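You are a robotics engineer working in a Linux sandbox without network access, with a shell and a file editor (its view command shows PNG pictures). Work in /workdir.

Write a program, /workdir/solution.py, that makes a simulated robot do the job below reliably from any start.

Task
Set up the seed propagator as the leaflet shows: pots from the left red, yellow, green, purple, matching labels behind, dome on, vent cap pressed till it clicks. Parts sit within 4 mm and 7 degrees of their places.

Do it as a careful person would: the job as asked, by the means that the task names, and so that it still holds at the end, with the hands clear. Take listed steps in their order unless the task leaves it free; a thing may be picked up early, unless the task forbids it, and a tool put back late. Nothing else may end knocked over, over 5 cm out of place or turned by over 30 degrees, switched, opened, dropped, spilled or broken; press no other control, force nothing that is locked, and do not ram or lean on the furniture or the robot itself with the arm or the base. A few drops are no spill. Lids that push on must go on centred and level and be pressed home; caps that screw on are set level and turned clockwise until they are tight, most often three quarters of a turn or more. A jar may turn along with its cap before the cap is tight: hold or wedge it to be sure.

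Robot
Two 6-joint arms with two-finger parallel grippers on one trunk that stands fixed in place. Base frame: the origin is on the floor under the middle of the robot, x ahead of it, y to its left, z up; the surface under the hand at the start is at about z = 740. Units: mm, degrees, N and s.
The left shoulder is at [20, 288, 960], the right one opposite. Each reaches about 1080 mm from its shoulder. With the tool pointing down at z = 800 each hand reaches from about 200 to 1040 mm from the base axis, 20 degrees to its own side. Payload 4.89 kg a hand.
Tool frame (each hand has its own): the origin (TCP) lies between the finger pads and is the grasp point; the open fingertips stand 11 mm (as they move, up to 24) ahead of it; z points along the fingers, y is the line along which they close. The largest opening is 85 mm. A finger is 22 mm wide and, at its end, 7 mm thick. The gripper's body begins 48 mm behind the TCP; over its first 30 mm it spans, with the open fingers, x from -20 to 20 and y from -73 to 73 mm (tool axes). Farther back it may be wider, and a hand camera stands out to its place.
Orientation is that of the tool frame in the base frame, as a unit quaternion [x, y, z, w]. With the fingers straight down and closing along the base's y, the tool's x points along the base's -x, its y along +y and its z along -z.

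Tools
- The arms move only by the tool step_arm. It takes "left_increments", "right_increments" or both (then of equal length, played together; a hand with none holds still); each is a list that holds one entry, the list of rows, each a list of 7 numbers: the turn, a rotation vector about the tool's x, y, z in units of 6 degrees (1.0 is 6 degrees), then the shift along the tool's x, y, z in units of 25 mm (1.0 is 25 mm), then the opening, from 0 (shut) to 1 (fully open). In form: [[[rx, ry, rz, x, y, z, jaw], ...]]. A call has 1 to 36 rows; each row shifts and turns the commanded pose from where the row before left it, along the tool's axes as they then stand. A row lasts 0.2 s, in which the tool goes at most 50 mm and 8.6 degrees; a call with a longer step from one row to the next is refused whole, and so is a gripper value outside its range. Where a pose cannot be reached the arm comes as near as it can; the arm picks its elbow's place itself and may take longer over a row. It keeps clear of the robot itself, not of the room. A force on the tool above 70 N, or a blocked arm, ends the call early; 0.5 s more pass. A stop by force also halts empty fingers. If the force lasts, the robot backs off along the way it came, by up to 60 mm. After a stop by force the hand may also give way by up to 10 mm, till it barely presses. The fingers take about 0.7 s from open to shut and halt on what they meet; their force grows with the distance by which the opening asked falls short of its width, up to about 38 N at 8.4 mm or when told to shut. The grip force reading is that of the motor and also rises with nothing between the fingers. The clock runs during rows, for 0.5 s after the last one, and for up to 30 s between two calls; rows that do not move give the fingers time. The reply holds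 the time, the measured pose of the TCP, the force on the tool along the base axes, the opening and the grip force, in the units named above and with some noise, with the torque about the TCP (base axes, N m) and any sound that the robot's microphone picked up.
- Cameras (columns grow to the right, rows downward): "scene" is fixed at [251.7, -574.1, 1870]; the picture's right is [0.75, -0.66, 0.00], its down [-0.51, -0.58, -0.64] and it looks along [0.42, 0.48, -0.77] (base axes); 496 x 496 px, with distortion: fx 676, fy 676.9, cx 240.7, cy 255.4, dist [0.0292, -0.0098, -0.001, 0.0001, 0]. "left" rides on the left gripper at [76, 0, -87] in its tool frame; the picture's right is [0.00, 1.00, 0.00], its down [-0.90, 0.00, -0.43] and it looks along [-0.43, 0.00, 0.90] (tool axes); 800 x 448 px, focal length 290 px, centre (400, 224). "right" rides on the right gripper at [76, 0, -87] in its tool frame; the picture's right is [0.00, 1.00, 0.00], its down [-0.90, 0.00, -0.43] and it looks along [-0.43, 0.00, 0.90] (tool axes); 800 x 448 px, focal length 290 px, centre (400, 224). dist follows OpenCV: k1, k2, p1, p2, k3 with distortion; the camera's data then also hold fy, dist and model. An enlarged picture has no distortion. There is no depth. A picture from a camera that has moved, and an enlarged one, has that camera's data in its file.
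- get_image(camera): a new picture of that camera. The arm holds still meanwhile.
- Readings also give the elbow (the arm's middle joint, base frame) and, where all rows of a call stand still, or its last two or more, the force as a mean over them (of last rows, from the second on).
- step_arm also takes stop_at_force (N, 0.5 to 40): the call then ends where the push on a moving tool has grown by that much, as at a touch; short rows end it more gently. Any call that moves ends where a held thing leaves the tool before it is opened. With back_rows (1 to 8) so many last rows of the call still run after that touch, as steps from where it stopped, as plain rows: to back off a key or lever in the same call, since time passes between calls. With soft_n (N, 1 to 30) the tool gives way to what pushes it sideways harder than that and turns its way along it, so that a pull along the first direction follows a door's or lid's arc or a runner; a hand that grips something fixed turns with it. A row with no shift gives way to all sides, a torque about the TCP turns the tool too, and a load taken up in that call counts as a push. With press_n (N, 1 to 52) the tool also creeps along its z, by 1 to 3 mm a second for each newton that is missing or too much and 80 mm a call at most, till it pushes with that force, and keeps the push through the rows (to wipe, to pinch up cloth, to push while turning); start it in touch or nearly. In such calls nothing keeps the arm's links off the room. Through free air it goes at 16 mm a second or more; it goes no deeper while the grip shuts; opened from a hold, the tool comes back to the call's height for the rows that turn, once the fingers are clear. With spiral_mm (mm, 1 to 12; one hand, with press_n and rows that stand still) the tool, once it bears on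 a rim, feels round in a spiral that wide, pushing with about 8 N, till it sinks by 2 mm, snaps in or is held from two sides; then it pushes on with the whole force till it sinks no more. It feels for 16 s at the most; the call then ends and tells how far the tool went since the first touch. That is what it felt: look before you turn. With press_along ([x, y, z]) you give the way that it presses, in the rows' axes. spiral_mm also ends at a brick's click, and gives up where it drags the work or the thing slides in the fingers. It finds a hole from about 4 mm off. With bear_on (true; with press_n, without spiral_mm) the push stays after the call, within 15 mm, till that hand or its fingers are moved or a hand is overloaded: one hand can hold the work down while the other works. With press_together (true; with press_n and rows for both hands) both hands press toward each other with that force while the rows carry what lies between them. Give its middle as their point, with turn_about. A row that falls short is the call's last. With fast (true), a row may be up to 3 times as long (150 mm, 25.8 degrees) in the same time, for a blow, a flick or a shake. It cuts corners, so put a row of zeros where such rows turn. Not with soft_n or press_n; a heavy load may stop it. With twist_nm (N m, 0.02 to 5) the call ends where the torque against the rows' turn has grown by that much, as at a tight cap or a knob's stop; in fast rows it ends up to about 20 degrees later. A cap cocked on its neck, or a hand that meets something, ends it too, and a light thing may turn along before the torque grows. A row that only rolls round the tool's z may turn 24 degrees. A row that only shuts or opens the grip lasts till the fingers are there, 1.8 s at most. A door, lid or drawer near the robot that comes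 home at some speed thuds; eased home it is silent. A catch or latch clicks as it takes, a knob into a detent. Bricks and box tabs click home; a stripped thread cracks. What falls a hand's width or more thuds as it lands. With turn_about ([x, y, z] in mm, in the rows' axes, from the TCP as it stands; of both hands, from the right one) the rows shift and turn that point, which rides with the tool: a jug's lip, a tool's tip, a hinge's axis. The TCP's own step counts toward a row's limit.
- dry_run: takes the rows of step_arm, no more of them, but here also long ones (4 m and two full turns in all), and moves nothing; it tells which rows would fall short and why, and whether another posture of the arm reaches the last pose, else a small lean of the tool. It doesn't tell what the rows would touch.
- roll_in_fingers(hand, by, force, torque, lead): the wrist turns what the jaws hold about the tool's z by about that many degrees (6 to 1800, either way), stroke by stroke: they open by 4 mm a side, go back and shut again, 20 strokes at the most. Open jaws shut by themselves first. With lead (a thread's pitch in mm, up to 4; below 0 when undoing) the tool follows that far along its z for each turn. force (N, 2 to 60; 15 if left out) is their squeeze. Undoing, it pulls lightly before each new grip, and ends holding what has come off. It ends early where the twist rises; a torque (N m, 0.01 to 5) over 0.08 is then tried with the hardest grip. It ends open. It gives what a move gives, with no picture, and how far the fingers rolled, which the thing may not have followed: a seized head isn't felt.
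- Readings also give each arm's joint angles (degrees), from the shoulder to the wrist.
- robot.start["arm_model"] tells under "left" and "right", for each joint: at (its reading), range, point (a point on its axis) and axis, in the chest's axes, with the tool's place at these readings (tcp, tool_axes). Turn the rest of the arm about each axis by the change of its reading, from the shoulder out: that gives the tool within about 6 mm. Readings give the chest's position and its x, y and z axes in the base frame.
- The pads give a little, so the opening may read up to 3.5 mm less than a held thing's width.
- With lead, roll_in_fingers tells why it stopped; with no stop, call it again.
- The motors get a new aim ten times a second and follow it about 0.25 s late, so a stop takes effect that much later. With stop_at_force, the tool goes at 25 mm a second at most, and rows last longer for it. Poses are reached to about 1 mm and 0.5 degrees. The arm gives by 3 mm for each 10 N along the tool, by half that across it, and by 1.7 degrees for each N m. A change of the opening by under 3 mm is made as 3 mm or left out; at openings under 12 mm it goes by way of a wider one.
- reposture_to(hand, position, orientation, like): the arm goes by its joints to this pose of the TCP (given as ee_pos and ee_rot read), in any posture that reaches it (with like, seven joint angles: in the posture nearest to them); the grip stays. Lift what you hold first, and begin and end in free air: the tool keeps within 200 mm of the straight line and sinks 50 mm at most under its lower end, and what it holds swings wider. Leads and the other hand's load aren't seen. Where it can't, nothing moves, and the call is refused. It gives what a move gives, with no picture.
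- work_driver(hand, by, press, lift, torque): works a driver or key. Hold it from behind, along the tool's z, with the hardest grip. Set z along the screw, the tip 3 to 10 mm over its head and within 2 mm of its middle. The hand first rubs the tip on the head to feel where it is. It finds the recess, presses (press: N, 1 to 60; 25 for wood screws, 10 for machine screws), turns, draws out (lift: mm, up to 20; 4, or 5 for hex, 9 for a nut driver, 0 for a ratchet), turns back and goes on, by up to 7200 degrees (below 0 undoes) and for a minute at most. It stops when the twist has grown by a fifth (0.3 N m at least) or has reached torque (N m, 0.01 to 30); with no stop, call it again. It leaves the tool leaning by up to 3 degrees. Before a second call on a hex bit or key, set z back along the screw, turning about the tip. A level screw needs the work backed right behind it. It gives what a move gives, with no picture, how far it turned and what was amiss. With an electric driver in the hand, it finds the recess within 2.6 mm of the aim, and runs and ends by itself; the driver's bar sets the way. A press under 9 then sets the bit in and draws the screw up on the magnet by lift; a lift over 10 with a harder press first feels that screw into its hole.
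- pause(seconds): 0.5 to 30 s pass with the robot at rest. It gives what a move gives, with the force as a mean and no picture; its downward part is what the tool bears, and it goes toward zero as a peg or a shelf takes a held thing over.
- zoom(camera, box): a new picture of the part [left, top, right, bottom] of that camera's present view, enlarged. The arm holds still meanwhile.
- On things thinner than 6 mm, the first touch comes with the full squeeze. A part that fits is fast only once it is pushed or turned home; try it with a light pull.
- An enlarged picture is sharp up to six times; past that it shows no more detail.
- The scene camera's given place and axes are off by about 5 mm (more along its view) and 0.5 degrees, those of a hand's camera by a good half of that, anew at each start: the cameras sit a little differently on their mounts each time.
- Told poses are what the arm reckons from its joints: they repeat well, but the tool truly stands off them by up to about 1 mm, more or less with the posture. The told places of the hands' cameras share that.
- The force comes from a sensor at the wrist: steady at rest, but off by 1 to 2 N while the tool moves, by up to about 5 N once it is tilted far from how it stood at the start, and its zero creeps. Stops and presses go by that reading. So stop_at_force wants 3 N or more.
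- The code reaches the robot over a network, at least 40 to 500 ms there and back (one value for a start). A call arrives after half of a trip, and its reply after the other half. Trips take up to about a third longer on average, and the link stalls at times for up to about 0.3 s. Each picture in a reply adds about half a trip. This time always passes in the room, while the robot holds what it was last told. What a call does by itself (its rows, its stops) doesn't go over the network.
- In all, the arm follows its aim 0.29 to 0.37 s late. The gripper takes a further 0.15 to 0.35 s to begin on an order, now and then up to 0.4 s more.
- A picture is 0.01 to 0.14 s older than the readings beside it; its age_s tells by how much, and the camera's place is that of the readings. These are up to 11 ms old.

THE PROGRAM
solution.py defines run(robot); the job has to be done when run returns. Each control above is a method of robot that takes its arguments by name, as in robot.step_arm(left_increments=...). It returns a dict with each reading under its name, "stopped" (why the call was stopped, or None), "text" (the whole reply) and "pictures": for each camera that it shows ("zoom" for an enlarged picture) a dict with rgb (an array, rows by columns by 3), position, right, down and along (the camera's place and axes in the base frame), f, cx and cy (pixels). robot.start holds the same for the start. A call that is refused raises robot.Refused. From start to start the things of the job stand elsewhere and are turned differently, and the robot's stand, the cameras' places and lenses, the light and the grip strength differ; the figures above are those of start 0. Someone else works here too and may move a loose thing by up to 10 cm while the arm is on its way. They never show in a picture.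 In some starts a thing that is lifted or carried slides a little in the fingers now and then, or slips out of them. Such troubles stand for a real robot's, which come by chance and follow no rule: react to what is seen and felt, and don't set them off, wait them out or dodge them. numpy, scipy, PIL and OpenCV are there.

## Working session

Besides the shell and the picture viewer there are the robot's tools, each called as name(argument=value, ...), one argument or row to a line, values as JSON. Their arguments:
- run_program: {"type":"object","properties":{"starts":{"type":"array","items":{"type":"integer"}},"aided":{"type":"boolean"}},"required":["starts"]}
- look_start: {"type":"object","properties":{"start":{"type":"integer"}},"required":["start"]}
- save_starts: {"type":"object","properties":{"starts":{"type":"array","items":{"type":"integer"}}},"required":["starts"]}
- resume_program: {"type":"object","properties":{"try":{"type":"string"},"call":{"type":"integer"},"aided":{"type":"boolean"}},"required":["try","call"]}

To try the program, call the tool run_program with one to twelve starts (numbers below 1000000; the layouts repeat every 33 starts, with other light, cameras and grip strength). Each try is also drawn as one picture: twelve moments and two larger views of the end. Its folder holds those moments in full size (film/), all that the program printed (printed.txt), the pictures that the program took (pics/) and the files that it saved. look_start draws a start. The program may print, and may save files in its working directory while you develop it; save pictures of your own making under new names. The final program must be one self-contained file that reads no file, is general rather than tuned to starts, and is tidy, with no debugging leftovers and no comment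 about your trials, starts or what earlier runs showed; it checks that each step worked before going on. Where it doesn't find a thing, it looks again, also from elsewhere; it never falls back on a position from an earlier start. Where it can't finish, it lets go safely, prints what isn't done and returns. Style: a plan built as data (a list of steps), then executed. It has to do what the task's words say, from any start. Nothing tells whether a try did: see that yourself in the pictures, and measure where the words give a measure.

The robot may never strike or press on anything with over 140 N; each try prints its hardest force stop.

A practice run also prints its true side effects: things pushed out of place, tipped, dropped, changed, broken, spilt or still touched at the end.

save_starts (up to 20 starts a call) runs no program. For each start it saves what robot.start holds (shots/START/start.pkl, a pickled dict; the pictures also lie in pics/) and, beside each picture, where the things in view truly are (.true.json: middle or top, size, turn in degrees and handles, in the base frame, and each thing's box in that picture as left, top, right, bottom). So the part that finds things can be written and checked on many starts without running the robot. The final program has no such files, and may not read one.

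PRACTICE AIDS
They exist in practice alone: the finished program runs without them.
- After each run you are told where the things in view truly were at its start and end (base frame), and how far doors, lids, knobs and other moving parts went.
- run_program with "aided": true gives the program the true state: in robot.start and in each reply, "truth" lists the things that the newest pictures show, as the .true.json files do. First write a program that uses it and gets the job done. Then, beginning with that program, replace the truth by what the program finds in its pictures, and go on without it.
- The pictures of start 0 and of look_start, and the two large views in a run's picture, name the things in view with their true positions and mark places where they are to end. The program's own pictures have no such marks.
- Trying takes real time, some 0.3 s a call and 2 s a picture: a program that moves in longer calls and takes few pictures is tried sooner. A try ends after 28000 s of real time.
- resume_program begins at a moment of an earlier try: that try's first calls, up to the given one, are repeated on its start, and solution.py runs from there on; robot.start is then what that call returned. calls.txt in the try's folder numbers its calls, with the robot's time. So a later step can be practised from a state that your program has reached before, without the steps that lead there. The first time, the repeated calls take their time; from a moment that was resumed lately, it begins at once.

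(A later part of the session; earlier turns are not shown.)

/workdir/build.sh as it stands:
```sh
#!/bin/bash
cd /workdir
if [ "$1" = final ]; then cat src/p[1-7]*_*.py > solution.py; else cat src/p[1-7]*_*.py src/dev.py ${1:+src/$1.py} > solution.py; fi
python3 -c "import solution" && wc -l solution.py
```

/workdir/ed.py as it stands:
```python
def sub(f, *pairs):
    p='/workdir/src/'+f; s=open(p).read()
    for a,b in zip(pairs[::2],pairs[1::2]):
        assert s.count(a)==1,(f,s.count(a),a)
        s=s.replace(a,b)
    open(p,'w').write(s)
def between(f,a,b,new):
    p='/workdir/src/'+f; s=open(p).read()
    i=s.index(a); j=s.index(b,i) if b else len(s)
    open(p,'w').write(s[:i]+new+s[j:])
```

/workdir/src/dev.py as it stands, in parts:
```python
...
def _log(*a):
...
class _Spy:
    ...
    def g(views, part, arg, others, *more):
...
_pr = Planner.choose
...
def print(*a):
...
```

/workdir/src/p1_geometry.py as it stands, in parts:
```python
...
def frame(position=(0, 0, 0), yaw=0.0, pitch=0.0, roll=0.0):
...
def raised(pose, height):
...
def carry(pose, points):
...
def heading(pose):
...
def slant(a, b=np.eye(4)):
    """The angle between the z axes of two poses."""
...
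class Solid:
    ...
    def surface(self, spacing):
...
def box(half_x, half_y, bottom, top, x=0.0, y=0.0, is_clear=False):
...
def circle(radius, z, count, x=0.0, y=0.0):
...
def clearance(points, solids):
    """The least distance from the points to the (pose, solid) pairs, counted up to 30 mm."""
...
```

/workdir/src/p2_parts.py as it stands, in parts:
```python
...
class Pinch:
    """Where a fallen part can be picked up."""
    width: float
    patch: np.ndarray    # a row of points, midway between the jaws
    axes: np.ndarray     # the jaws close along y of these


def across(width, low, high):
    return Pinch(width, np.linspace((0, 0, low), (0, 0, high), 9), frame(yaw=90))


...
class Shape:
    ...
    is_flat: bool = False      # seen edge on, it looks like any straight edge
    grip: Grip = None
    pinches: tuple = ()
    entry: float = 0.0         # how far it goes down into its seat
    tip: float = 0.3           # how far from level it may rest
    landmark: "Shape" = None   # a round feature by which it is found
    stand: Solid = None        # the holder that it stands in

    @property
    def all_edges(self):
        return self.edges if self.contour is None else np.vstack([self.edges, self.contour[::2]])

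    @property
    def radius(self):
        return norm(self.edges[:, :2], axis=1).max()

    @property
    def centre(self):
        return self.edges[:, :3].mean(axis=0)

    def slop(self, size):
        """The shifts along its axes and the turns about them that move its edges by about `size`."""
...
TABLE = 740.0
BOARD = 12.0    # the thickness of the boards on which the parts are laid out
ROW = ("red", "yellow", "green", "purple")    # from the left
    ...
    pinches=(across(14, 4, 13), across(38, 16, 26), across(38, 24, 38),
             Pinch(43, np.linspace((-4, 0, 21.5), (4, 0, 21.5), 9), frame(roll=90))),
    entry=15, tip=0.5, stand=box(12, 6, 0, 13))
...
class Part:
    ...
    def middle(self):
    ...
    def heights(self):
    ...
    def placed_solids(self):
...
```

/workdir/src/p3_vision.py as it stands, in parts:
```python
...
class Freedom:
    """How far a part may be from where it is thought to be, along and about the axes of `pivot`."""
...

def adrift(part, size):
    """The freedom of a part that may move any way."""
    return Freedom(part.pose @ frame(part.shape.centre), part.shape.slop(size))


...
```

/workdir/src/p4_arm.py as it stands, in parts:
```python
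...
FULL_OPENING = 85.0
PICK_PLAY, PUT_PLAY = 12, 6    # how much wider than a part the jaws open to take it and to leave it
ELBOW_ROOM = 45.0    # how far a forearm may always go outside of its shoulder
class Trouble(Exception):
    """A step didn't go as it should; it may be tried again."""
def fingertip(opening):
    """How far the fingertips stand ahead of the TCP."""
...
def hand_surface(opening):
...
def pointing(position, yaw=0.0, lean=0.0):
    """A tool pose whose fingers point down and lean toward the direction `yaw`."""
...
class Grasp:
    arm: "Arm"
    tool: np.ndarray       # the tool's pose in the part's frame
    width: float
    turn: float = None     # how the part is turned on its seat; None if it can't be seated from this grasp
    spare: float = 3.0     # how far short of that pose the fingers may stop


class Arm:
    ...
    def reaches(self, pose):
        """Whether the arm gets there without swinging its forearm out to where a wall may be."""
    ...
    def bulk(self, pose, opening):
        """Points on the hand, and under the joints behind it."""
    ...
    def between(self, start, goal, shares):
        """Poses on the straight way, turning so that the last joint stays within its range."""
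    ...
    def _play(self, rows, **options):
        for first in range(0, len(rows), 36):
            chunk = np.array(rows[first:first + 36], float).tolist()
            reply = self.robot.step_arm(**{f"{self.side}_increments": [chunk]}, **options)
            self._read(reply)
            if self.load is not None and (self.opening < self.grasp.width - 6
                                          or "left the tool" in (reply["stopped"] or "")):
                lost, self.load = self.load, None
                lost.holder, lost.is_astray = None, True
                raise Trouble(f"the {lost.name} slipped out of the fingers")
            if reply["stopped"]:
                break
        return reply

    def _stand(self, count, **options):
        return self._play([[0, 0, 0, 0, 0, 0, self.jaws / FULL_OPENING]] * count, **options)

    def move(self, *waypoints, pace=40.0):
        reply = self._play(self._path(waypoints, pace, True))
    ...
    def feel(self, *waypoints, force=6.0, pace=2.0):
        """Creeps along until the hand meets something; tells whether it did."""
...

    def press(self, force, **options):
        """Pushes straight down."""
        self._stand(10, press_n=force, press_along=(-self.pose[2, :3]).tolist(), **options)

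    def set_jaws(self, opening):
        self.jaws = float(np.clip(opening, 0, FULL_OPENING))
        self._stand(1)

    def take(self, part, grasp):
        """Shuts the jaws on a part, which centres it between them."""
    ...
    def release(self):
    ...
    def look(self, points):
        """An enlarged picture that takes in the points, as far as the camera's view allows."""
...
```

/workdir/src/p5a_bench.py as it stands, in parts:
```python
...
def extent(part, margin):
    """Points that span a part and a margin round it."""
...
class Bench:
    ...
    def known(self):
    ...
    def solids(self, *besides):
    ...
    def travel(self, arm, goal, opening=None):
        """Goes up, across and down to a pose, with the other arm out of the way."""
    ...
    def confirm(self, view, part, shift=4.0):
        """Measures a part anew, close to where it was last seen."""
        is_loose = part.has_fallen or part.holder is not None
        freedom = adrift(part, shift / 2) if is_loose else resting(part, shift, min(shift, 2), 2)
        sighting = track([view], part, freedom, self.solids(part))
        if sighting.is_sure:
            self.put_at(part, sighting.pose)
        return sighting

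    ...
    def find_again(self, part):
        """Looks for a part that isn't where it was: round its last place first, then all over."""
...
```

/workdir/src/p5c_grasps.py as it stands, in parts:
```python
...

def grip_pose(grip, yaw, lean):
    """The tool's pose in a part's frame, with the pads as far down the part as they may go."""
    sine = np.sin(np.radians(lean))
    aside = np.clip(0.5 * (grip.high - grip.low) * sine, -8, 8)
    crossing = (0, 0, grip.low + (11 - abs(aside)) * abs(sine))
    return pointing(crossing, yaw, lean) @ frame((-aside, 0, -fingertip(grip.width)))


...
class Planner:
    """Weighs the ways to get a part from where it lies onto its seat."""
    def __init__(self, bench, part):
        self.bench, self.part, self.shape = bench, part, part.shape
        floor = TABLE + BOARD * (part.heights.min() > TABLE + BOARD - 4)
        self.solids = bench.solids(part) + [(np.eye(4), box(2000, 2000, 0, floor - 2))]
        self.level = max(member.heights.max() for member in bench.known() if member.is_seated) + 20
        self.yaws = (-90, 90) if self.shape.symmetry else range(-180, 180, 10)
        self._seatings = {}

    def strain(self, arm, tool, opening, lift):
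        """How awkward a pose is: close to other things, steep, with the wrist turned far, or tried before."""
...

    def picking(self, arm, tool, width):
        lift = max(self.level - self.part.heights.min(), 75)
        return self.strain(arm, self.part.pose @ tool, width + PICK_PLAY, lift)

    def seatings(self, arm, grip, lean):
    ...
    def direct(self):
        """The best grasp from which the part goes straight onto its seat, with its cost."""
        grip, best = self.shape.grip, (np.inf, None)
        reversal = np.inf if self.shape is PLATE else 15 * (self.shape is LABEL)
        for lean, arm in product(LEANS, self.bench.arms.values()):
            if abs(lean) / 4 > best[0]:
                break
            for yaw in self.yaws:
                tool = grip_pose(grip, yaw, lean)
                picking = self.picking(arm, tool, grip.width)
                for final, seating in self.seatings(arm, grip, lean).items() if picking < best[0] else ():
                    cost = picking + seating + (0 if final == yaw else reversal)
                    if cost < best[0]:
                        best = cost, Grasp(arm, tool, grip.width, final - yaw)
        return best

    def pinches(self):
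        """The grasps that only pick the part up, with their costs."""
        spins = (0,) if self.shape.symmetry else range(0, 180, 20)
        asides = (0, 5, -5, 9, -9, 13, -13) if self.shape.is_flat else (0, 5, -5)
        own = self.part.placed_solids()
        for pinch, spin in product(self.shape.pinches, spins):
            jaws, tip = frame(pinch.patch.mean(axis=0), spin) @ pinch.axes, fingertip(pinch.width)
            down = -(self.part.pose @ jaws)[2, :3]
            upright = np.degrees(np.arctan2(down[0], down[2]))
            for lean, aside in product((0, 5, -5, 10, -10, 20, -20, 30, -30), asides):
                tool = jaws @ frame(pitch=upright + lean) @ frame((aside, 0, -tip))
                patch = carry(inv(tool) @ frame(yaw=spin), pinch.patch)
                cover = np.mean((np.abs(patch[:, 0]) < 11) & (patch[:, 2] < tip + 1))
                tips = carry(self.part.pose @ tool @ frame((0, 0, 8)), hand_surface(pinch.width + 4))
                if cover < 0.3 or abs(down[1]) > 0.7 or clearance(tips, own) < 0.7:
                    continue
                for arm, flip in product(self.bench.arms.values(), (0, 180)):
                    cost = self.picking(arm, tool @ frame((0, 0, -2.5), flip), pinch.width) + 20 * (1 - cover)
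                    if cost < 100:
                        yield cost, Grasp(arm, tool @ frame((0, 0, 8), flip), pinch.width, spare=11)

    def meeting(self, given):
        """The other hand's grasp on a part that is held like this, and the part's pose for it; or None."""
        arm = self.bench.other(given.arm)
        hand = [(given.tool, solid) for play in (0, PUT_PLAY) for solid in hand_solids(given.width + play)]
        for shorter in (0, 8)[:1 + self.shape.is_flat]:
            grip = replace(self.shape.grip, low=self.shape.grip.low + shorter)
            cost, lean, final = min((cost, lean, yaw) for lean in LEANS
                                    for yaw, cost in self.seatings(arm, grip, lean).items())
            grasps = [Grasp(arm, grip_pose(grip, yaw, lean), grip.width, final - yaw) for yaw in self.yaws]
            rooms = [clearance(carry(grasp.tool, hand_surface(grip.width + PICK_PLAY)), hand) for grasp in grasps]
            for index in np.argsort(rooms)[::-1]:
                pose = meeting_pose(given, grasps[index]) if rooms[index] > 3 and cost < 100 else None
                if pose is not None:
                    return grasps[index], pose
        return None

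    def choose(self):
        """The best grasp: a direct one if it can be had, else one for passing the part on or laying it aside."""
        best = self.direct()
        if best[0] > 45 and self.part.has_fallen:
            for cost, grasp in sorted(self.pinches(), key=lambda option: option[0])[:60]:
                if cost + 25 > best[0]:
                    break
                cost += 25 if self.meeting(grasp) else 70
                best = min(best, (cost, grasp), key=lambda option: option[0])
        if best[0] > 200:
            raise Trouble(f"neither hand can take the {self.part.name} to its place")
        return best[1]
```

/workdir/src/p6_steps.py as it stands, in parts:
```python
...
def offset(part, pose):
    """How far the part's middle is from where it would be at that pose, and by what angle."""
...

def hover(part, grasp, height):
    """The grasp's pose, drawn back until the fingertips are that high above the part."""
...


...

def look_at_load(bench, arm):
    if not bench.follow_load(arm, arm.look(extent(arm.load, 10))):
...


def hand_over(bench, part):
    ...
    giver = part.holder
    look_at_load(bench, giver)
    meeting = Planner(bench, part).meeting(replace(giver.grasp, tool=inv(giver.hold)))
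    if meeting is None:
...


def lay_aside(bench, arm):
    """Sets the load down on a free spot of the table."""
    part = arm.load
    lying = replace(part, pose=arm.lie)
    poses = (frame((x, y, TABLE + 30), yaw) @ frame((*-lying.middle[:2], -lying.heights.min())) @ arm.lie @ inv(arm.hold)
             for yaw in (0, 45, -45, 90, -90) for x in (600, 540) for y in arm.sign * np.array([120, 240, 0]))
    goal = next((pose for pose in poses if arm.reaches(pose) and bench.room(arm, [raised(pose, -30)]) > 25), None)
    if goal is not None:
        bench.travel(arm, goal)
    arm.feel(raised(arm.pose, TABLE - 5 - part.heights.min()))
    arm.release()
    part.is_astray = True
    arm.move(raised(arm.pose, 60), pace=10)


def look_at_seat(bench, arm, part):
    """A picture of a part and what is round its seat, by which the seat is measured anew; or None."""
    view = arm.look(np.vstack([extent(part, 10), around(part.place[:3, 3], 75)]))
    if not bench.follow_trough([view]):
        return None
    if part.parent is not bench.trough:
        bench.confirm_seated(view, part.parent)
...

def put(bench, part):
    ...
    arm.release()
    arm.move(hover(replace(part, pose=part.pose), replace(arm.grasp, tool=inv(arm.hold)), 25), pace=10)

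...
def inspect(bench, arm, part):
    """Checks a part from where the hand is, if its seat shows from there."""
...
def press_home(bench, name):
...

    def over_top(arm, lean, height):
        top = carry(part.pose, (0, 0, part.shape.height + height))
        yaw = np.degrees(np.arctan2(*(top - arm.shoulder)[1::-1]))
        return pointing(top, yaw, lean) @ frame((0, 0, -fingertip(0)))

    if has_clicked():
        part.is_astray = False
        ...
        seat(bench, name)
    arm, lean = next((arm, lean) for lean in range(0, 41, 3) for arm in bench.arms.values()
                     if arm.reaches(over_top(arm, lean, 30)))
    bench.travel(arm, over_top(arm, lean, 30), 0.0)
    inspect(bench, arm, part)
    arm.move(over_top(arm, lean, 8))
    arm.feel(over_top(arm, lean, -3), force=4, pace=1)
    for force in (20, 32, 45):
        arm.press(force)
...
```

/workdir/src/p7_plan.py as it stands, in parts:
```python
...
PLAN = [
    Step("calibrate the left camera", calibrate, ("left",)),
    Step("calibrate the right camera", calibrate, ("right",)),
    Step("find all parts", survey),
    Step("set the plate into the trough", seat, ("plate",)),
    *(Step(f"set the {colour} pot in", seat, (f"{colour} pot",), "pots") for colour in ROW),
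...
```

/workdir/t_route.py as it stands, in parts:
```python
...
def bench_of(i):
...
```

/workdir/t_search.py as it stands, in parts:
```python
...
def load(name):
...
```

```bash
cd /workdir && cat > t_plan.py <<'EOF'
from t_route import *
import os,collections
kind=sys.argv[1]; N_=int(sys.argv[2]); seed=int(sys.argv[3]); C=collections.Counter()
rng=np.random.default_rng(seed)
def case(k):
    rng=np.random.default_rng(seed*1000+k)
    i=int(rng.choice([0,3,7,16,22])); b=bench_of(i)
    b.stands=[(p.pose,p.shape.stand) for p in b.known() if p.shape.stand is not None]
    name=kind if kind in('cap','plate','dome') else f"{rng.choice(ROW)} {kind}"
    for step in PLAN:
        if step.action is not seat: continue
        p=b.parts[step.arguments[0]]
        if p.name==name: break
        p.pose=p.place; p.is_seated=True
    home=p.middle; tr=b.trough.pose[:3,3]
    while True:
        xy=home[:2]+rng.normal(size=2)*28+(tr-home)[:2]*rng.uniform(0,.25)
        tilt={'label':90,'cap':rng.choice([180,180,90]),'pot':rng.choice([76,76,180])}[kind]
        pose=frame((0,0,0),rng.uniform(-180,180),0,tilt)@frame((0,0,-p.shape.height/2))
        pts=carry(pose,np.vstack([s.surface(3) for s in p.shape.solids]))
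        on=abs(xy[0]-tr[0]-15)<155 and abs(xy[1]-tr[1]+260)<70
        pose=frame((*xy,TABLE+BOARD*on-pts[:,2].min()))@pose
        p.pose=pose; P=carry(pose,np.vstack([s.surface(3) for s in p.shape.solids]))
        over=(abs(P[:,0]-tr[0]-15)<155)&(abs(P[:,1]-tr[1]+260)<70)
        if clearance(P,b.solids(p))>0.5 and (on or not over.any()): break
    p.has_fallen=True
    return i,b,p,on
if __name__=='__main__':
  for k in range(N_):
    i,b,p,on=case(k); t0=time.time()
    try:
        pl=Planner(b,p); g=pl.choose(); t=p.pose@g.tool
        res='direct' if g.turn is not None else 'meet' if pl.meeting(g) else 'aside'
        info=f"{g.arm.side} w{g.width} slant {180-slant(t):.0f} tcp {g.tool[:3,3].round(0)} room {clearance(g.arm.bulk(t,g.width+PICK_PLAY),b.solids(p)):.1f}"
    except Trouble: res,info='FAIL',''
    C[res]+=1
    print(k,i,p.name,(p.middle-b.trough.pose[:3,3]).round(0),f"h{heading(p.pose):.0f} t{slant(p.pose):.0f}",res,info,f"{time.time()-t0:.0f}s",flush=True)
  print(C)
EOF
python3 - <<'EOF'
import json,glob
for f in glob.glob('/workdir/shots/0/pics/*.true.json')[:3]:
    for t in json.load(open(f))['things']:
        if 'board' in t['name'] or 'leaf' in t['name']: print({k:t[k] for k in t if k!='box'})
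EOF
(python3 t_plan.py label 25 1 > tmp/x1.txt & python3 t_plan.py cap 10 2 > tmp/x2.txt; python3 t_plan.py pot 10 2 >> tmp/x2.txt; wait); cat tmp/x1.txt tmp/x2.txt
```

```text
0 3 green label [  53. -260.   14.] h110 t90 meet right w43 slant 5 tcp [-6. 13. 21.] room 1.5 1s
1 22 green label [ -24. -266.   14.] h-108 t90 meet right w43 slant 10 tcp [-7. 12. 21.] room 3.5 1s
2 16 yellow label [  89. -371.    2.] h34 t90 meet right w43 slant 0 tcp [ 5. 14. 22.] room 6.6 1s
3 3 red label [  83. -148.    2.] h-102 t90 meet right w38 slant 20 tcp [ 0. 16. 17.] room -2.5 1s
4 16 red label [  13. -195.   14.] h-37 t90 meet right w43 slant 0 tcp [ 5. 14. 22.] room -0.5 2s
5 7 red label [  90. -166.    2.] h5 t90 direct right w38 slant 50 tcp [-0.  9. 45.] room -5.0 0s
6 7 yellow label [  35. -261.   14.] h-59 t90 meet right w43 slant 0 tcp [ 5. 14. 22.] room 7.5 1s
7 0 red label [ -63. -195.   14.] h142 t90 meet right w43 slant 0 tcp [-5. 14. 22.] room -1.5 1s
8 3 red label [  21. -197.   14.] h139 t90 meet right w43 slant 0 tcp [-5. 14. 22.] room -0.9 1s
9 16 red label [   2. -193.   14.] h-92 t90 meet right w43 slant 10 tcp [-7. 12. 21.] room 3.6 2s
10 16 red label [  19. -235.   14.] h103 t90 meet right w38 slant 5 tcp [ 0. 14. 15.] room 5.2 1s
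11 3 yellow label [ 136. -322.   14.] h125 t90 meet right w43 slant 10 tcp [-3. 14. 21.] room 17.1 1s
12 16 yellow label [  77. -250.   14.] h-80 t90 meet right w43 slant 0 tcp [-5. 14. 22.] room 3.1 1s
13 0 purple label [  43. -214.   14.] h175 t90 FAIL  0s
14 7 yellow label [  89. -256.   14.] h-21 t90 meet right w14 slant 10 tcp [ 0. 17.  2.] room 2.1 1s
15 7 yellow label [  74. -164.    2.] h165 t90 meet right w43 slant 10 tcp [-3. 14. 21.] room 1.8 0s
16 16 red label [  38. -245.   14.] h47 t90 meet right w43 slant 0 tcp [ 5. 14. 22.] room 5.1 1s
17 22 purple label [  50. -212.   14.] h86 t90 FAIL  0s
18 22 green label [  -3. -272.   14.] h-49 t90 meet right w14 slant 5 tcp [ 0. 17. -3.] room 0.4 0s
19 3 red label [  23. -221.   14.] h-36 t90 meet right w43 slant 0 tcp [-5. 14. 22.] room 5.2 1s
20 22 green label [ -89. -259.   14.] h83 t90 meet right w38 slant 0 tcp [ 0. 14. 16.] room 30.0 2s
21 0 yellow label [ -26. -246.   14.] h163 t90 meet right w38 slant 0 tcp [ 0. 14. 16.] room 10.4 1s
22 22 red label [ -76. -219.   14.] h-98 t90 meet right w38 slant 0 tcp [ 0. 14. 16.] room 15.8 2s
23 3 yellow label [  37. -254.   14.] h-45 t90 meet right w38 slant 5 tcp [ 0. 14. 15.] room 0.4 1s
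24 7 yellow label [  75. -270.   14.] h123 t90 FAIL  0s
Counter({'meet': 21, 'FAIL': 3, 'direct': 1})
0 3 cap [ 149. -232.   20.] h-83 t180 meet right w38 slant 20 tcp [ 0.  0. -8.] room 28.8 2s
1 0 cap [  11. -256.   20.] h176 t180 meet right w38 slant 5 tcp [-2.  3. -7.] room 5.5 2s
2 22 cap [  24. -243.   31.] h-125 t90 meet right w38 slant 5 tcp [ 0. 14.  3.] room 7.8 1s
3 16 cap [ 132. -222.   31.] h-40 t90 direct right w38 slant 51 tcp [ 2. 11. 26.] room 1.4 0s
4 16 cap [ 135. -200.   20.] h-161 t180 meet right w38 slant 20 tcp [ 0.  0. -8.] room 25.1 2s
5 3 cap [ 139. -245.   20.] h80 t180 meet right w38 slant 10 tcp [-3. -7. -6.] room 12.7 2s
6 0 cap [  29. -276.   31.] h166 t90 meet right w38 slant 0 tcp [ 0. 14.  2.] room 6.1 1s
7 3 cap [ 153. -247.   31.] h39 t90 meet right w38 slant 20 tcp [-5. 13. 12.] room 18.7 2s
8 16 cap [ 112. -220.   31.] h97 t90 meet right w38 slant 21 tcp [-5. 13.  1.] room 9.4 2s
9 22 cap [  63. -223.   20.] h107 t180 meet right w38 slant 10 tcp [-0. -2. -7.] room 6.4 1s
Counter({'meet': 9, 'direct': 1})
0 3 green pot [  16. -195.   36.] h-83 t76 direct right w52 slant 43 tcp [ 4.  8. 59.] room 6.6 1s
1 0 yellow pot [-172. -110.   24.] h-59 t76 direct left w52 slant 51 tcp [-1.  5. 60.] room 30.0 1s
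2 22 purple pot [-207. -284.   26.] h-125 t180 meet left w41 slant 0 tcp [-0. -5.  0.] room 30.0 7s
3 16 yellow pot [ -90. -222.   38.] h171 t180 meet left w41 slant 0 tcp [-5. -1.  0.] room 9.8 9s
4 16 green pot [ -22. -205.   38.] h20 t180 meet left w41 slant 0 tcp [3. 4. 0.] room 15.6 7s
5 3 green pot [ -14. -202.   36.] h80 t76 meet left w52 slant 10 tcp [ 0. 12. 44.] room 6.0 2s
6 0 purple pot [-190. -315.   24.] h166 t76 direct right w52 slant 51 tcp [ 1.  5. 60.] room 30.0 1s
7 3 purple pot [ -67. -272.   36.] h39 t76 direct right w52 slant 51 tcp [-1.  5. 60.] room 27.5 0s
8 16 purple pot [-128. -259.   36.] h97 t76 direct left w52 slant 40 tcp [ 3.  8. 59.] room 20.7 0s
9 22 red pot [ -58. -257.   38.] h107 t180 meet right w41 slant 10 tcp [-3.  7.  1.] room 3.8 6s
Counter({'direct': 5, 'meet': 5})
```

```bash
cd /workdir && python3 - <<'EOF'
from ed import *
sub('p4_arm.py',
"""PICK_PLAY, PUT_PLAY = 12, 6    # how much wider than a part the jaws open to take it and to leave it""",
"""PICK_PLAY, PINCH_PLAY, PUT_PLAY = 12, 9, 6    # how much wider than a part the jaws open to take it or to leave it""",
"""    spare: float = 3.0     # how far short of that pose the fingers may stop
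""","""
    @property
    def opening(self):
        return self.width + (PINCH_PLAY if self.turn is None else PICK_PLAY)
""")
sub('p5c_grasps.py',
"""        floor = TABLE + BOARD * (part.heights.min() > TABLE + BOARD - 4)
        self.solids = bench.solids(part) + [(np.eye(4), box(2000, 2000, 0, floor - 2))]
""","""        self.floor = min(part.heights.min(), TABLE + BOARD + 3)
        self.solids = bench.solids(part) + [(np.eye(4), box(2000, 2000, 0, self.floor - 3))]
""",
"""    def picking(self, arm, tool, width):
        lift = max(self.level - self.part.heights.min(), 75)
        return self.strain(arm, self.part.pose @ tool, width + PICK_PLAY, lift)
""","""    def picking(self, grasp):
        lift = max(self.level - self.part.heights.min(), 75)
        return self.strain(grasp.arm, self.part.pose @ grasp.tool, grasp.opening, lift)
""",
"""                tool = grip_pose(grip, yaw, lean)
                picking = self.picking(arm, tool, grip.width)
""","""                grasp = Grasp(arm, grip_pose(grip, yaw, lean), grip.width, 0.0)
                picking = self.picking(grasp)
""",
"best = cost, Grasp(arm, tool, grip.width, final - yaw)","best = cost, replace(grasp, turn=final - yaw)")
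between('p5c_grasps.py','    def pinches(self):','    def meeting(self','''    def pinch_pose(self, pinch, jaws, lean, aside):
        """The tool's pose for a pinch, as deep as the floor allows, and the share of the patch that it covers."""
        down, tip = -(self.part.pose @ jaws)[2, :3], fingertip(pinch.width)
        tool = jaws @ frame(pitch=np.degrees(np.arctan2(down[0], down[2])) + lean) @ frame((aside, 0, 8 - tip))
        hand = hand_surface(pinch.width + 4)
        tool = tool @ frame((0, 0, min(carry(self.part.pose @ tool, hand)[:, 2].min() - self.floor, 0)))
        patch = carry(inv(tool) @ jaws @ inv(pinch.jaws), pinch.patch)
        is_free = clearance(carry(self.part.pose @ tool, hand), self.part.placed_solids()) > 0.7
        return tool, is_free * np.mean((np.abs(patch[:, 0]) < 11) & (patch[:, 2] < tip + 0.3))

    def pinches(self):
        """The grasps that only pick the part up, with their costs."""
        spins = (0,) if self.shape.symmetry else range(0, 180, 20)
        asides = (0, 4, -4, 8, -8, 11, -11) if self.shape.is_flat else (0, 5, -5)
        for pinch, spin, aside in product(self.shape.pinches, spins, asides):
            jaws = frame(yaw=spin) @ pinch.jaws
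            if abs((self.part.pose @ jaws)[2, 1]) > 0.7:
                continue
            poses = [self.pinch_pose(pinch, jaws, lean, aside) for lean in (0, 6, -6, 12, -12, 20, -20, 30, -30)]
            for arm, flip in product(self.bench.arms.values(), (0, 180)):
                grasps = [(Grasp(arm, tool @ frame(yaw=flip), pinch.width), cover) for tool, cover in poses if cover > 0.5]
                yield cheapest((self.picking(grasp) + 20 * (1 - cover), grasp) for grasp, cover in grasps)

''')
sub('p5c_grasps.py',
"    def meeting(self, given):","    def meeting(self, given, margin):",
"rooms[index] > 3 and","rooms[index] > margin and",
"""def grip_pose(""",'''def cheapest(options):
    """Of pairs of a cost and an option, the one with the least cost."""
    return min(options, key=lambda option: option[0], default=(np.inf, None))


def grip_pose(''')
between('p5c_grasps.py','    def choose(self):',None,'''    def best(self):
        """The best grasp: a direct one if it can be had, else one for passing the part on or laying it aside."""
        best = self.direct()
        if best[0] > 45 and self.part.has_fallen:
            for cost, grasp in sorted(self.pinches(), key=lambda option: option[0])[:80]:
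                if cost + 25 > min(best[0], 125):
                    break
                best = cheapest((best, (cost + (25 if self.meeting(grasp, 4) else 55), grasp)))
        return best
''')
sub('p2_parts.py',
"""    patch: np.ndarray    # a row of points, midway between the jaws
    axes: np.ndarray     # the jaws close along y of these
""","""    patch: np.ndarray    # a row of points, midway between the jaws
    jaws: np.ndarray     # a frame in the middle of the patch; the jaws close along its y
""",
"frame(yaw=90))\n","frame((0, 0, (low + high) / 2), 90))\n",
"9), frame(roll=90))),","9), frame((0, 0, 21.5), roll=90))),")
EOF
grep -n "choose\|spare\|PICK_PLAY" src/p6_steps.py src/dev.py t_*.py
```

```text
src/p6_steps.py:60:    tips = carry(tool, hand_surface(grasp.width + PICK_PLAY))[:, 2].min()
src/p6_steps.py:69:    arm.feel(goal, pace=3 if grasp.spare < 5 else 1.5)
src/p6_steps.py:70:    if norm(arm.pose[:3, 3] - goal[:3, 3]) > grasp.spare:
src/p6_steps.py:82:        grasp, expected = Planner(bench, part).choose(), part.pose
src/p6_steps.py:84:        bench.travel(arm, hover(part, grasp, 22), grasp.width + PICK_PLAY)
src/p6_steps.py:117:    taker.jaws = grasp.width + PICK_PLAY
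src/p6_steps.py:242:        bench.measure_trough(part.holder or Planner(bench, part).choose().arm)
src/dev.py:86:_pr = Planner.choose
src/dev.py:87:def _choose(s):
src/dev.py:91:Planner.choose = _choose
t_plan.py:32:        pl=Planner(b,p); g=pl.choose(); t=p.pose@g.tool
t_plan.py:34:        info=f"{g.arm.side} w{g.width} slant {180-slant(t):.0f} tcp {g.tool[:3,3].round(0)} room {clearance(g.arm.bulk(t,g.width+PICK_PLAY),b.solids(p)):.1f}"
t_route.py:29:            r=Planner(b,p).choose(); t=p.pose@r.tool; t2=p.place@frame(yaw=r.turn)@r.tool; s=b.solids(p)
t_route.py:30:            rooms=[clearance(r.arm.bulk(q,p.shape.grip.width+k),s) for q,k in ((t,PICK_PLAY),(t2,PUT_PLAY))]
```

```bash
cd /workdir && python3 - <<'EOF'
from ed import *
sub('p4_arm.py',
'''    def press(self, force, **options):
        """Pushes straight down."""
        self._stand(10, press_n=force, press_along=(-self.pose[2, :3]).tolist(), **options)''',
'''    def press(self, force, shift=(0, 0, 0), **options):
        """Pushes straight down, perhaps while shifting."""
        row = [0, 0, 0, *np.dot(shift, self.pose[:3, :3]) / 250, self.jaws / FULL_OPENING]
        self._play([row] * 10, press_n=force, press_along=(-self.pose[2, :3]).tolist(), **options)''',
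'''    def _stand(self, count, **options):
        return self._play([[0, 0, 0, 0, 0, 0, self.jaws / FULL_OPENING]] * count, **options)

''','',
"        self._stand(1)\n","        self._play([[0, 0, 0, 0, 0, 0, self.jaws / FULL_OPENING]])\n")
open('/workdir/src/p5c_grasps.py','a').write('''
    def poke(self, arms):
        """An arm, and its pose with the shut fingertips on the middle of the part's top."""
        top = np.r_[self.part.middle[:2], self.part.heights.max()]
        poses = [pointing(top, yaw, lean) @ frame((0, 0, -fingertip(0)))
                 for lean in range(0, 41, 4) for yaw in range(-90, 91, 30)]
        cost, best = cheapest((self.strain(arm, raised(pose, 6), 0, 30), (arm, pose)) for arm in arms for pose in poses)
        if cost > 100:
            raise Trouble(f"no fingertips get at the top of the {self.part.name}")
        return best
''')
between('p6_steps.py','def hover(','def look_at_load(','''def hover(part, tool, opening, height):
    """A pose of the tool at the part, drawn back until the fingertips are that high above the part."""
    way = np.array([0, 0, 1]) - tool[2, 1] * tool[:3, 1]
    tips = carry(tool, hand_surface(round(opening)))[:, 2].min()
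    top = carry(part.pose, (0, 0, part.shape.height))[2] if part.shape.radius > 50 else part.heights.max()
    return frame(way / way[2] * (top + height - tips)) @ tool


def close_in(bench, part, grasp):
    """Brings the open fingers round the part, and shuts them; a pinch feels for the floor."""
    arm, goal, expected = grasp.arm, part.pose @ grasp.tool, part.pose
    extra = 3 * (grasp.turn is None)
    bench.misses.append(goal)
    arm.feel(goal @ frame((0, 0, extra)), pace=1.5 if extra else 3)
    if norm(arm.pose[:3, 3] - goal[:3, 3]) > 3 + extra:
        raise Trouble(f"the fingers met something on their way to the {part.name}")
    sighting = bench.confirm(arm.look(extent(part, 10)), part, 1.5)
    if sighting.share > 0.2 and not (sighting.is_sure and offset(part, expected)[0] < 4):
        raise Trouble(f"the {part.name} isn't between the fingers")
    arm.take(part, grasp)
    bench.misses.clear()


def drag_clear(bench, part):
    """Slides a low part, under the shut fingertips, to where there is more room round it."""
    arm, pose = Planner(bench, part).poke(bench.arms.values())
    body, solids = carry(part.pose, part.shape.all_edges[:, :3]), bench.solids(part)

    def room(shift):
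        if clearance(body + shift / 2, solids) < 0 or clearance(arm.bulk(frame(shift) @ raised(pose, 6), 0), solids) < 2:
            return -1
        return clearance(body + shift, solids) - 0.05 * shift[0]

    shift = max((shift for length in (15, 30, 45) for shift in circle(length, 0, 16)[:, :3]), key=room)
    bench.travel(arm, raised(pose, 15), 0.0)
    part.is_astray = True
    arm.feel(raised(pose, -25), force=4, pace=1.5)
    arm.press(4, shift)
    arm.move(raised(arm.pose, 40), pace=10)
    bench.misses.clear()


def choose_grasp(bench, part):
    for _ in range(3):
        cost, grasp = Planner(bench, part).best()
        if cost < 100 or np.ptp(part.heights) > 30 or part.shape.radius > 50:
            break
        drag_clear(bench, part)
        bench.find_again(part)
    if cost > 200:
        raise Trouble(f"neither hand can take the {part.name} to its place")
    return grasp


def pick(bench, part):
    """Takes the part and lifts it off."""
    for count in range(5):
        grasp = choose_grasp(bench, part)
        arm, expected = grasp.arm, part.pose
        bench.travel(arm, hover(part, part.pose @ grasp.tool, grasp.opening, 22), grasp.opening)
        sighting = bench.confirm(arm.look(extent(part, 25)), part)
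        if max(offset(part, expected)) < 5 if sighting.is_sure else count and sighting.share < 0.2:
            break
        if not sighting.is_sure:
            bench.find_again(part)
    else:
        raise Trouble(f"the {part.name} doesn't stay put")
    arm.move(hover(part, part.pose @ grasp.tool, grasp.opening, 8))
    close_in(bench, part, grasp)
    for hand in bench.arms.values():
        hand.heard_click = False
    arm.move(raised(arm.pose, 18), pace=8)


''')
between('p6_steps.py','def lay_aside(','def look_at_seat(','''def lay_aside(bench, arm):
    """Sets the load down on a free spot of the table, turned so that it is easy to take again."""
    part = arm.load
    lying = replace(part, pose=arm.lie, holder=None, has_fallen=True)
    centred = frame((*-lying.middle[:2], TABLE - lying.heights.min())) @ arm.lie
    options = []
    for yaw in (0, 45, -45, 90, -90):
        poses = (frame((x, arm.sign * y, 0), yaw) @ centred for x in (600, 540) for y in (120, 240, 0))
        pose = next((pose for pose in poses if arm.reaches(raised(pose, 30) @ inv(arm.hold))
                     and bench.room(arm, [pose @ inv(arm.hold)]) > 25), None)
        if pose is not None:
            options.append((Planner(bench, replace(lying, pose=pose)).best()[0], pose))
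    if options:
        bench.travel(arm, raised(cheapest(options)[1], 30) @ inv(arm.hold))
    arm.feel(raised(arm.pose, TABLE - 5 - part.heights.min()))
    arm.release()
    part.is_astray = True
    arm.move(raised(arm.pose, 60), pace=10)


''')
sub('p6_steps.py',
"meeting(replace(giver.grasp, tool=inv(giver.hold)))","meeting(replace(giver.grasp, tool=inv(giver.hold)), 1)",
"taker.jaws = grasp.width + PICK_PLAY","taker.jaws = grasp.opening",
"hover(replace(part, pose=part.pose), replace(arm.grasp, tool=inv(arm.hold)), 25)","hover(part, arm.pose, arm.opening, 25)",
"Planner(bench, part).choose().arm","choose_grasp(bench, part).arm",
'''    def over_top(arm, lean, height):
        top = carry(part.pose, (0, 0, part.shape.height + height))
        yaw = np.degrees(np.arctan2(*(top - arm.shoulder)[1::-1]))
        return pointing(top, yaw, lean) @ frame((0, 0, -fingertip(0)))

''','',
'''    arm, lean = next((arm, lean) for lean in range(0, 41, 3) for arm in bench.arms.values()
                     if arm.reaches(over_top(arm, lean, 30)))
    bench.travel(arm, over_top(arm, lean, 30), 0.0)
    inspect(bench, arm, part)
    arm.move(over_top(arm, lean, 8))
    arm.feel(over_top(arm, lean, -3), force=4, pace=1)
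''','''    arm, pose = Planner(bench, part).poke(bench.arms.values())
    bench.travel(arm, raised(pose, 30), 0.0)
    inspect(bench, arm, part)
    pose = Planner(bench, part).poke([arm])[1]
    bench.travel(arm, raised(pose, 8), 0.0)
    arm.feel(raised(pose, -3), force=4, pace=1)
''')
sub('p5c_grasps.py',"self.solids = bench.solids(part) + [","self.solids = bench.solids(bench.parts[part.name]) + [")
sub('p3_vision.py',
'''def adrift(part, size):
    """The freedom of a part that may move any way."""
    return Freedom(part.pose @ frame(part.shape.centre), part.shape.slop(size))''',
'''def adrift(part, shift, swing=None):
    """The freedom of a part that may shift any way, and turn so that its edges swing by that much."""
    spread = np.r_[shift, shift, shift, part.shape.slop(swing or shift)[3:]]
    return Freedom(part.pose @ frame(part.shape.centre), spread)''')
sub('p5a_bench.py',"adrift(part, shift / 2) if","adrift(part, shift / 2, 0.5) if")
sub('dev.py','''_pr = Planner.choose
def _choose(s):
    t0 = _time.process_time(); r = _pr(s); t = s.part.pose @ r.tool
    _log('route', s.part.name,''','''_pr = Planner.best
def _choose(s):
    t0 = _time.process_time(); c, r = _pr(s)
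    if r is None:
        _log('route', s.part.name, 'NONE'); return c, r
    t = s.part.pose @ r.tool
    _log('route', s.part.name, round(c), r.tool[:3, 3].round(0),''',
'''    return r
Planner.choose = _choose''','''    return c, r
Planner.best = _choose''')
import re
s=open('t_plan.py').read()
s=s.replace("g=pl.choose(); t=","c,g=pl.best()\n        if c>100: raise Trouble\n        t=").replace("pl.meeting(g)","pl.meeting(g,1)").replace('info=f"{g.arm.side}','info=f"{c:.0f} {g.arm.side}').replace("g.width+PICK_PLAY","g.opening")
s=s.replace("except Trouble: res,info='FAIL',''","except Trouble:\n        res='FAIL'\n        try: a,q=pl.poke(b.arms.values()); info=f'poke {a.side} {180-slant(q):.0f}'\n        except Trouble: info='nopoke'")
open('t_plan.py','w').write(s)
s=open('t_route.py').read().replace("Planner(b,p).choose()","choose_grasp(b,p)")
open('t_route.py','w').write(s)
EOF
(python3 t_plan.py label 30 1 > tmp/x1.txt & python3 t_plan.py cap 8 2 > tmp/x2.txt; python3 t_plan.py pot 6 2 >> tmp/x2.txt; python3 t_route.py 0 3 7 16 22 >> tmp/x2.txt; wait); cat tmp/x1.txt tmp/x2.txt
```

```text
0 3 green label [  53. -260.   14.] h110 t90 meet 36 right w14 slant 0 tcp [ 0. 22.  1.] room 3.4 1s
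1 22 green label [ -24. -266.   14.] h-108 t90 meet 34 right w43 slant 6 tcp [-6. 20. 21.] room 3.7 1s
2 16 yellow label [  89. -371.    2.] h34 t90 meet 30 right w43 slant 0 tcp [ 4. 19. 21.] room 8.3 1s
3 3 red label [  83. -148.    2.] h-102 t90 meet 40 right w38 slant 12 tcp [ 0. 22. 17.] room 3.2 0s
4 16 red label [  13. -195.   14.] h-37 t90 meet 37 right w43 slant 6 tcp [ 6. 20. 21.] room 2.9 1s
5 7 red label [  90. -166.    2.] h5 t90 FAIL poke right 8 0s
6 7 yellow label [  35. -261.   14.] h-59 t90 meet 31 right w43 slant 0 tcp [ 4. 19. 21.] room 7.1 1s
7 0 red label [ -63. -195.   14.] h142 t90 meet 37 right w14 slant 0 tcp [ 0. 22.  1.] room 14.9 1s
8 3 red label [  21. -197.   14.] h139 t90 meet 35 right w43 slant 12 tcp [-0. 21. 21.] room 4.3 1s
9 16 red label [   2. -193.   14.] h-92 t90 meet 32 right w43 slant 0 tcp [-4. 19. 21.] room 4.8 1s
10 16 red label [  19. -235.   14.] h103 t90 meet 34 right w38 slant 0 tcp [ 0. 20. 13.] room 5.5 1s
11 3 yellow label [ 136. -322.   14.] h125 t90 meet 35 right w43 slant 12 tcp [ 0. 21. 21.] room 15.2 1s
12 16 yellow label [  77. -250.   14.] h-80 t90 meet 32 right w43 slant 0 tcp [-4. 19. 21.] room 3.9 1s
13 0 purple label [  43. -214.   14.] h175 t90 FAIL poke right 4 0s
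14 7 yellow label [  89. -256.   14.] h-21 t90 meet 50 right w14 slant 12 tcp [ 0. 24.  5.] room 1.3 0s
15 7 yellow label [  74. -164.    2.] h165 t90 meet 32 right w43 slant 6 tcp [-2. 20. 21.] room 3.9 0s
16 16 red label [  38. -245.   14.] h47 t90 meet 32 right w43 slant 6 tcp [ 6. 20. 21.] room 5.7 1s
17 22 purple label [  50. -212.   14.] h86 t90 meet 50 right w14 slant 30 tcp [ 0. 23.  4.] room 3.3 0s
18 22 green label [  -3. -272.   14.] h-49 t90 meet 45 right w14 slant 6 tcp [ 0. 23.  3.] room 1.7 0s
19 3 red label [  23. -221.   14.] h-36 t90 meet 31 right w43 slant 0 tcp [-4. 19. 21.] room 4.1 1s
20 22 green label [ -89. -259.   14.] h83 t90 meet 30 right w38 slant 0 tcp [ 0. 20. 17.] room 30.0 1s
21 0 yellow label [ -26. -246.   14.] h163 t90 meet 36 right w38 slant 0 tcp [ 0. 20. 13.] room 8.8 1s
22 22 red label [ -76. -219.   14.] h-98 t90 meet 32 right w43 slant 0 tcp [ 4. 19. 21.] room 4.0 1s
23 3 yellow label [  37. -254.   14.] h-45 t90 meet 45 right w38 slant 0 tcp [ 0. 20. 13.] room 1.4 1s
24 7 yellow label [  75. -270.   14.] h123 t90 FAIL poke right 0 1s
25 16 purple label [ 109. -114.    2.] h-116 t90 aside 61 left w38 slant 6 tcp [ 0. 21. 19.] room 9.2 0s
26 16 red label [  95. -167.    2.] h151 t90 meet 60 right w43 slant 30 tcp [ 7. 21. 21.] room 1.5 0s
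27 16 red label [  88. -260.   14.] h3 t90 meet 46 right w14 slant 6 tcp [ 0. 23.  3.] room 1.8 0s
28 7 purple label [ 157. -161.    2.] h-4 t90 FAIL poke right 24 0s
29 7 purple label [ 155. -197.   14.] h-116 t90 meet 50 right w38 slant 30 tcp [ 0. 22. 21.] room 3.0 0s
Counter({'meet': 25, 'FAIL': 4, 'aside': 1})
0 3 cap [ 149. -232.   20.] h-83 t180 meet 35 right w38 slant 20 tcp [ 0.  0. -8.] room 28.4 2s
1 0 cap [  11. -256.   20.] h176 t180 aside 56 right w38 slant 0 tcp [-3.  4. -7.] room 6.1 3s
2 22 cap [  24. -243.   31.] h-125 t90 meet 28 right w38 slant 6 tcp [ 0. 14.  3.] room 8.1 2s
3 16 cap [ 132. -222.   31.] h-40 t90 direct 43 right w38 slant 51 tcp [ 2. 11. 26.] room 1.4 0s
4 16 cap [ 135. -200.   20.] h-161 t180 meet 35 right w38 slant 20 tcp [ 0.  0. -8.] room 25.1 2s
5 3 cap [ 139. -245.   20.] h80 t180 meet 30 right w38 slant 12 tcp [ 1.  2. -8.] room 22.5 2s
6 0 cap [  29. -276.   31.] h166 t90 meet 29 right w38 slant 0 tcp [ 0. 14.  2.] room 4.6 2s
7 3 cap [ 153. -247.   31.] h39 t90 meet 32 right w38 slant 20 tcp [-5. 13. 12.] room 19.0 2s
Counter({'meet': 6, 'aside': 1, 'direct': 1})
0 3 green pot [  16. -195.   36.] h-83 t76 direct 27 right w52 slant 43 tcp [ 4.  8. 59.] room 6.6 1s
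1 0 yellow pot [-172. -110.   24.] h-59 t76 direct 27 left w52 slant 51 tcp [-1.  5. 60.] room 30.0 1s
2 22 purple pot [-207. -284.   26.] h-125 t180 meet 25 left w52 slant 0 tcp [-0. -5. 31.] room 30.0 8s
3 16 yellow pot [ -90. -222.   38.] h171 t180 meet 27 left w52 slant 0 tcp [-3.  4. 31.] room 13.2 9s
4 16 green pot [ -22. -205.   38.] h20 t180 meet 27 left w52 slant 0 tcp [ 0.  5. 31.] room 5.6 7s
5 3 green pot [ -14. -202.   36.] h80 t76 meet 26 left w41 slant 0 tcp [ 0. 13. 17.] room 8.5 2s
Counter({'meet': 4, 'direct': 2})
0 [886.  82.] L0 L25 L0 L5 R5(3) L20 R35 R20 R15 L5 R20 7s
3 [802. 140.] L0 R25 L0 R0 R0(3) L15 R30 R10 R5 L0 R15 8s
7 [852.  40.] L0 R25 L5 R0 R0(3) R35 R20 R10 R10 L0 R15 5s
16 [802. 190.] L0 L0(3) L0 L0 R0(3) L5 L30 L20 R10 L0 R20 9s
22 [883.  86.] L0 L25 L0 L5 R5(3) L20 R40 R20 R10 L5 R20 8s
```

```bash
cd /workdir && ./build.sh exp
```

```text
1896 solution.py
```

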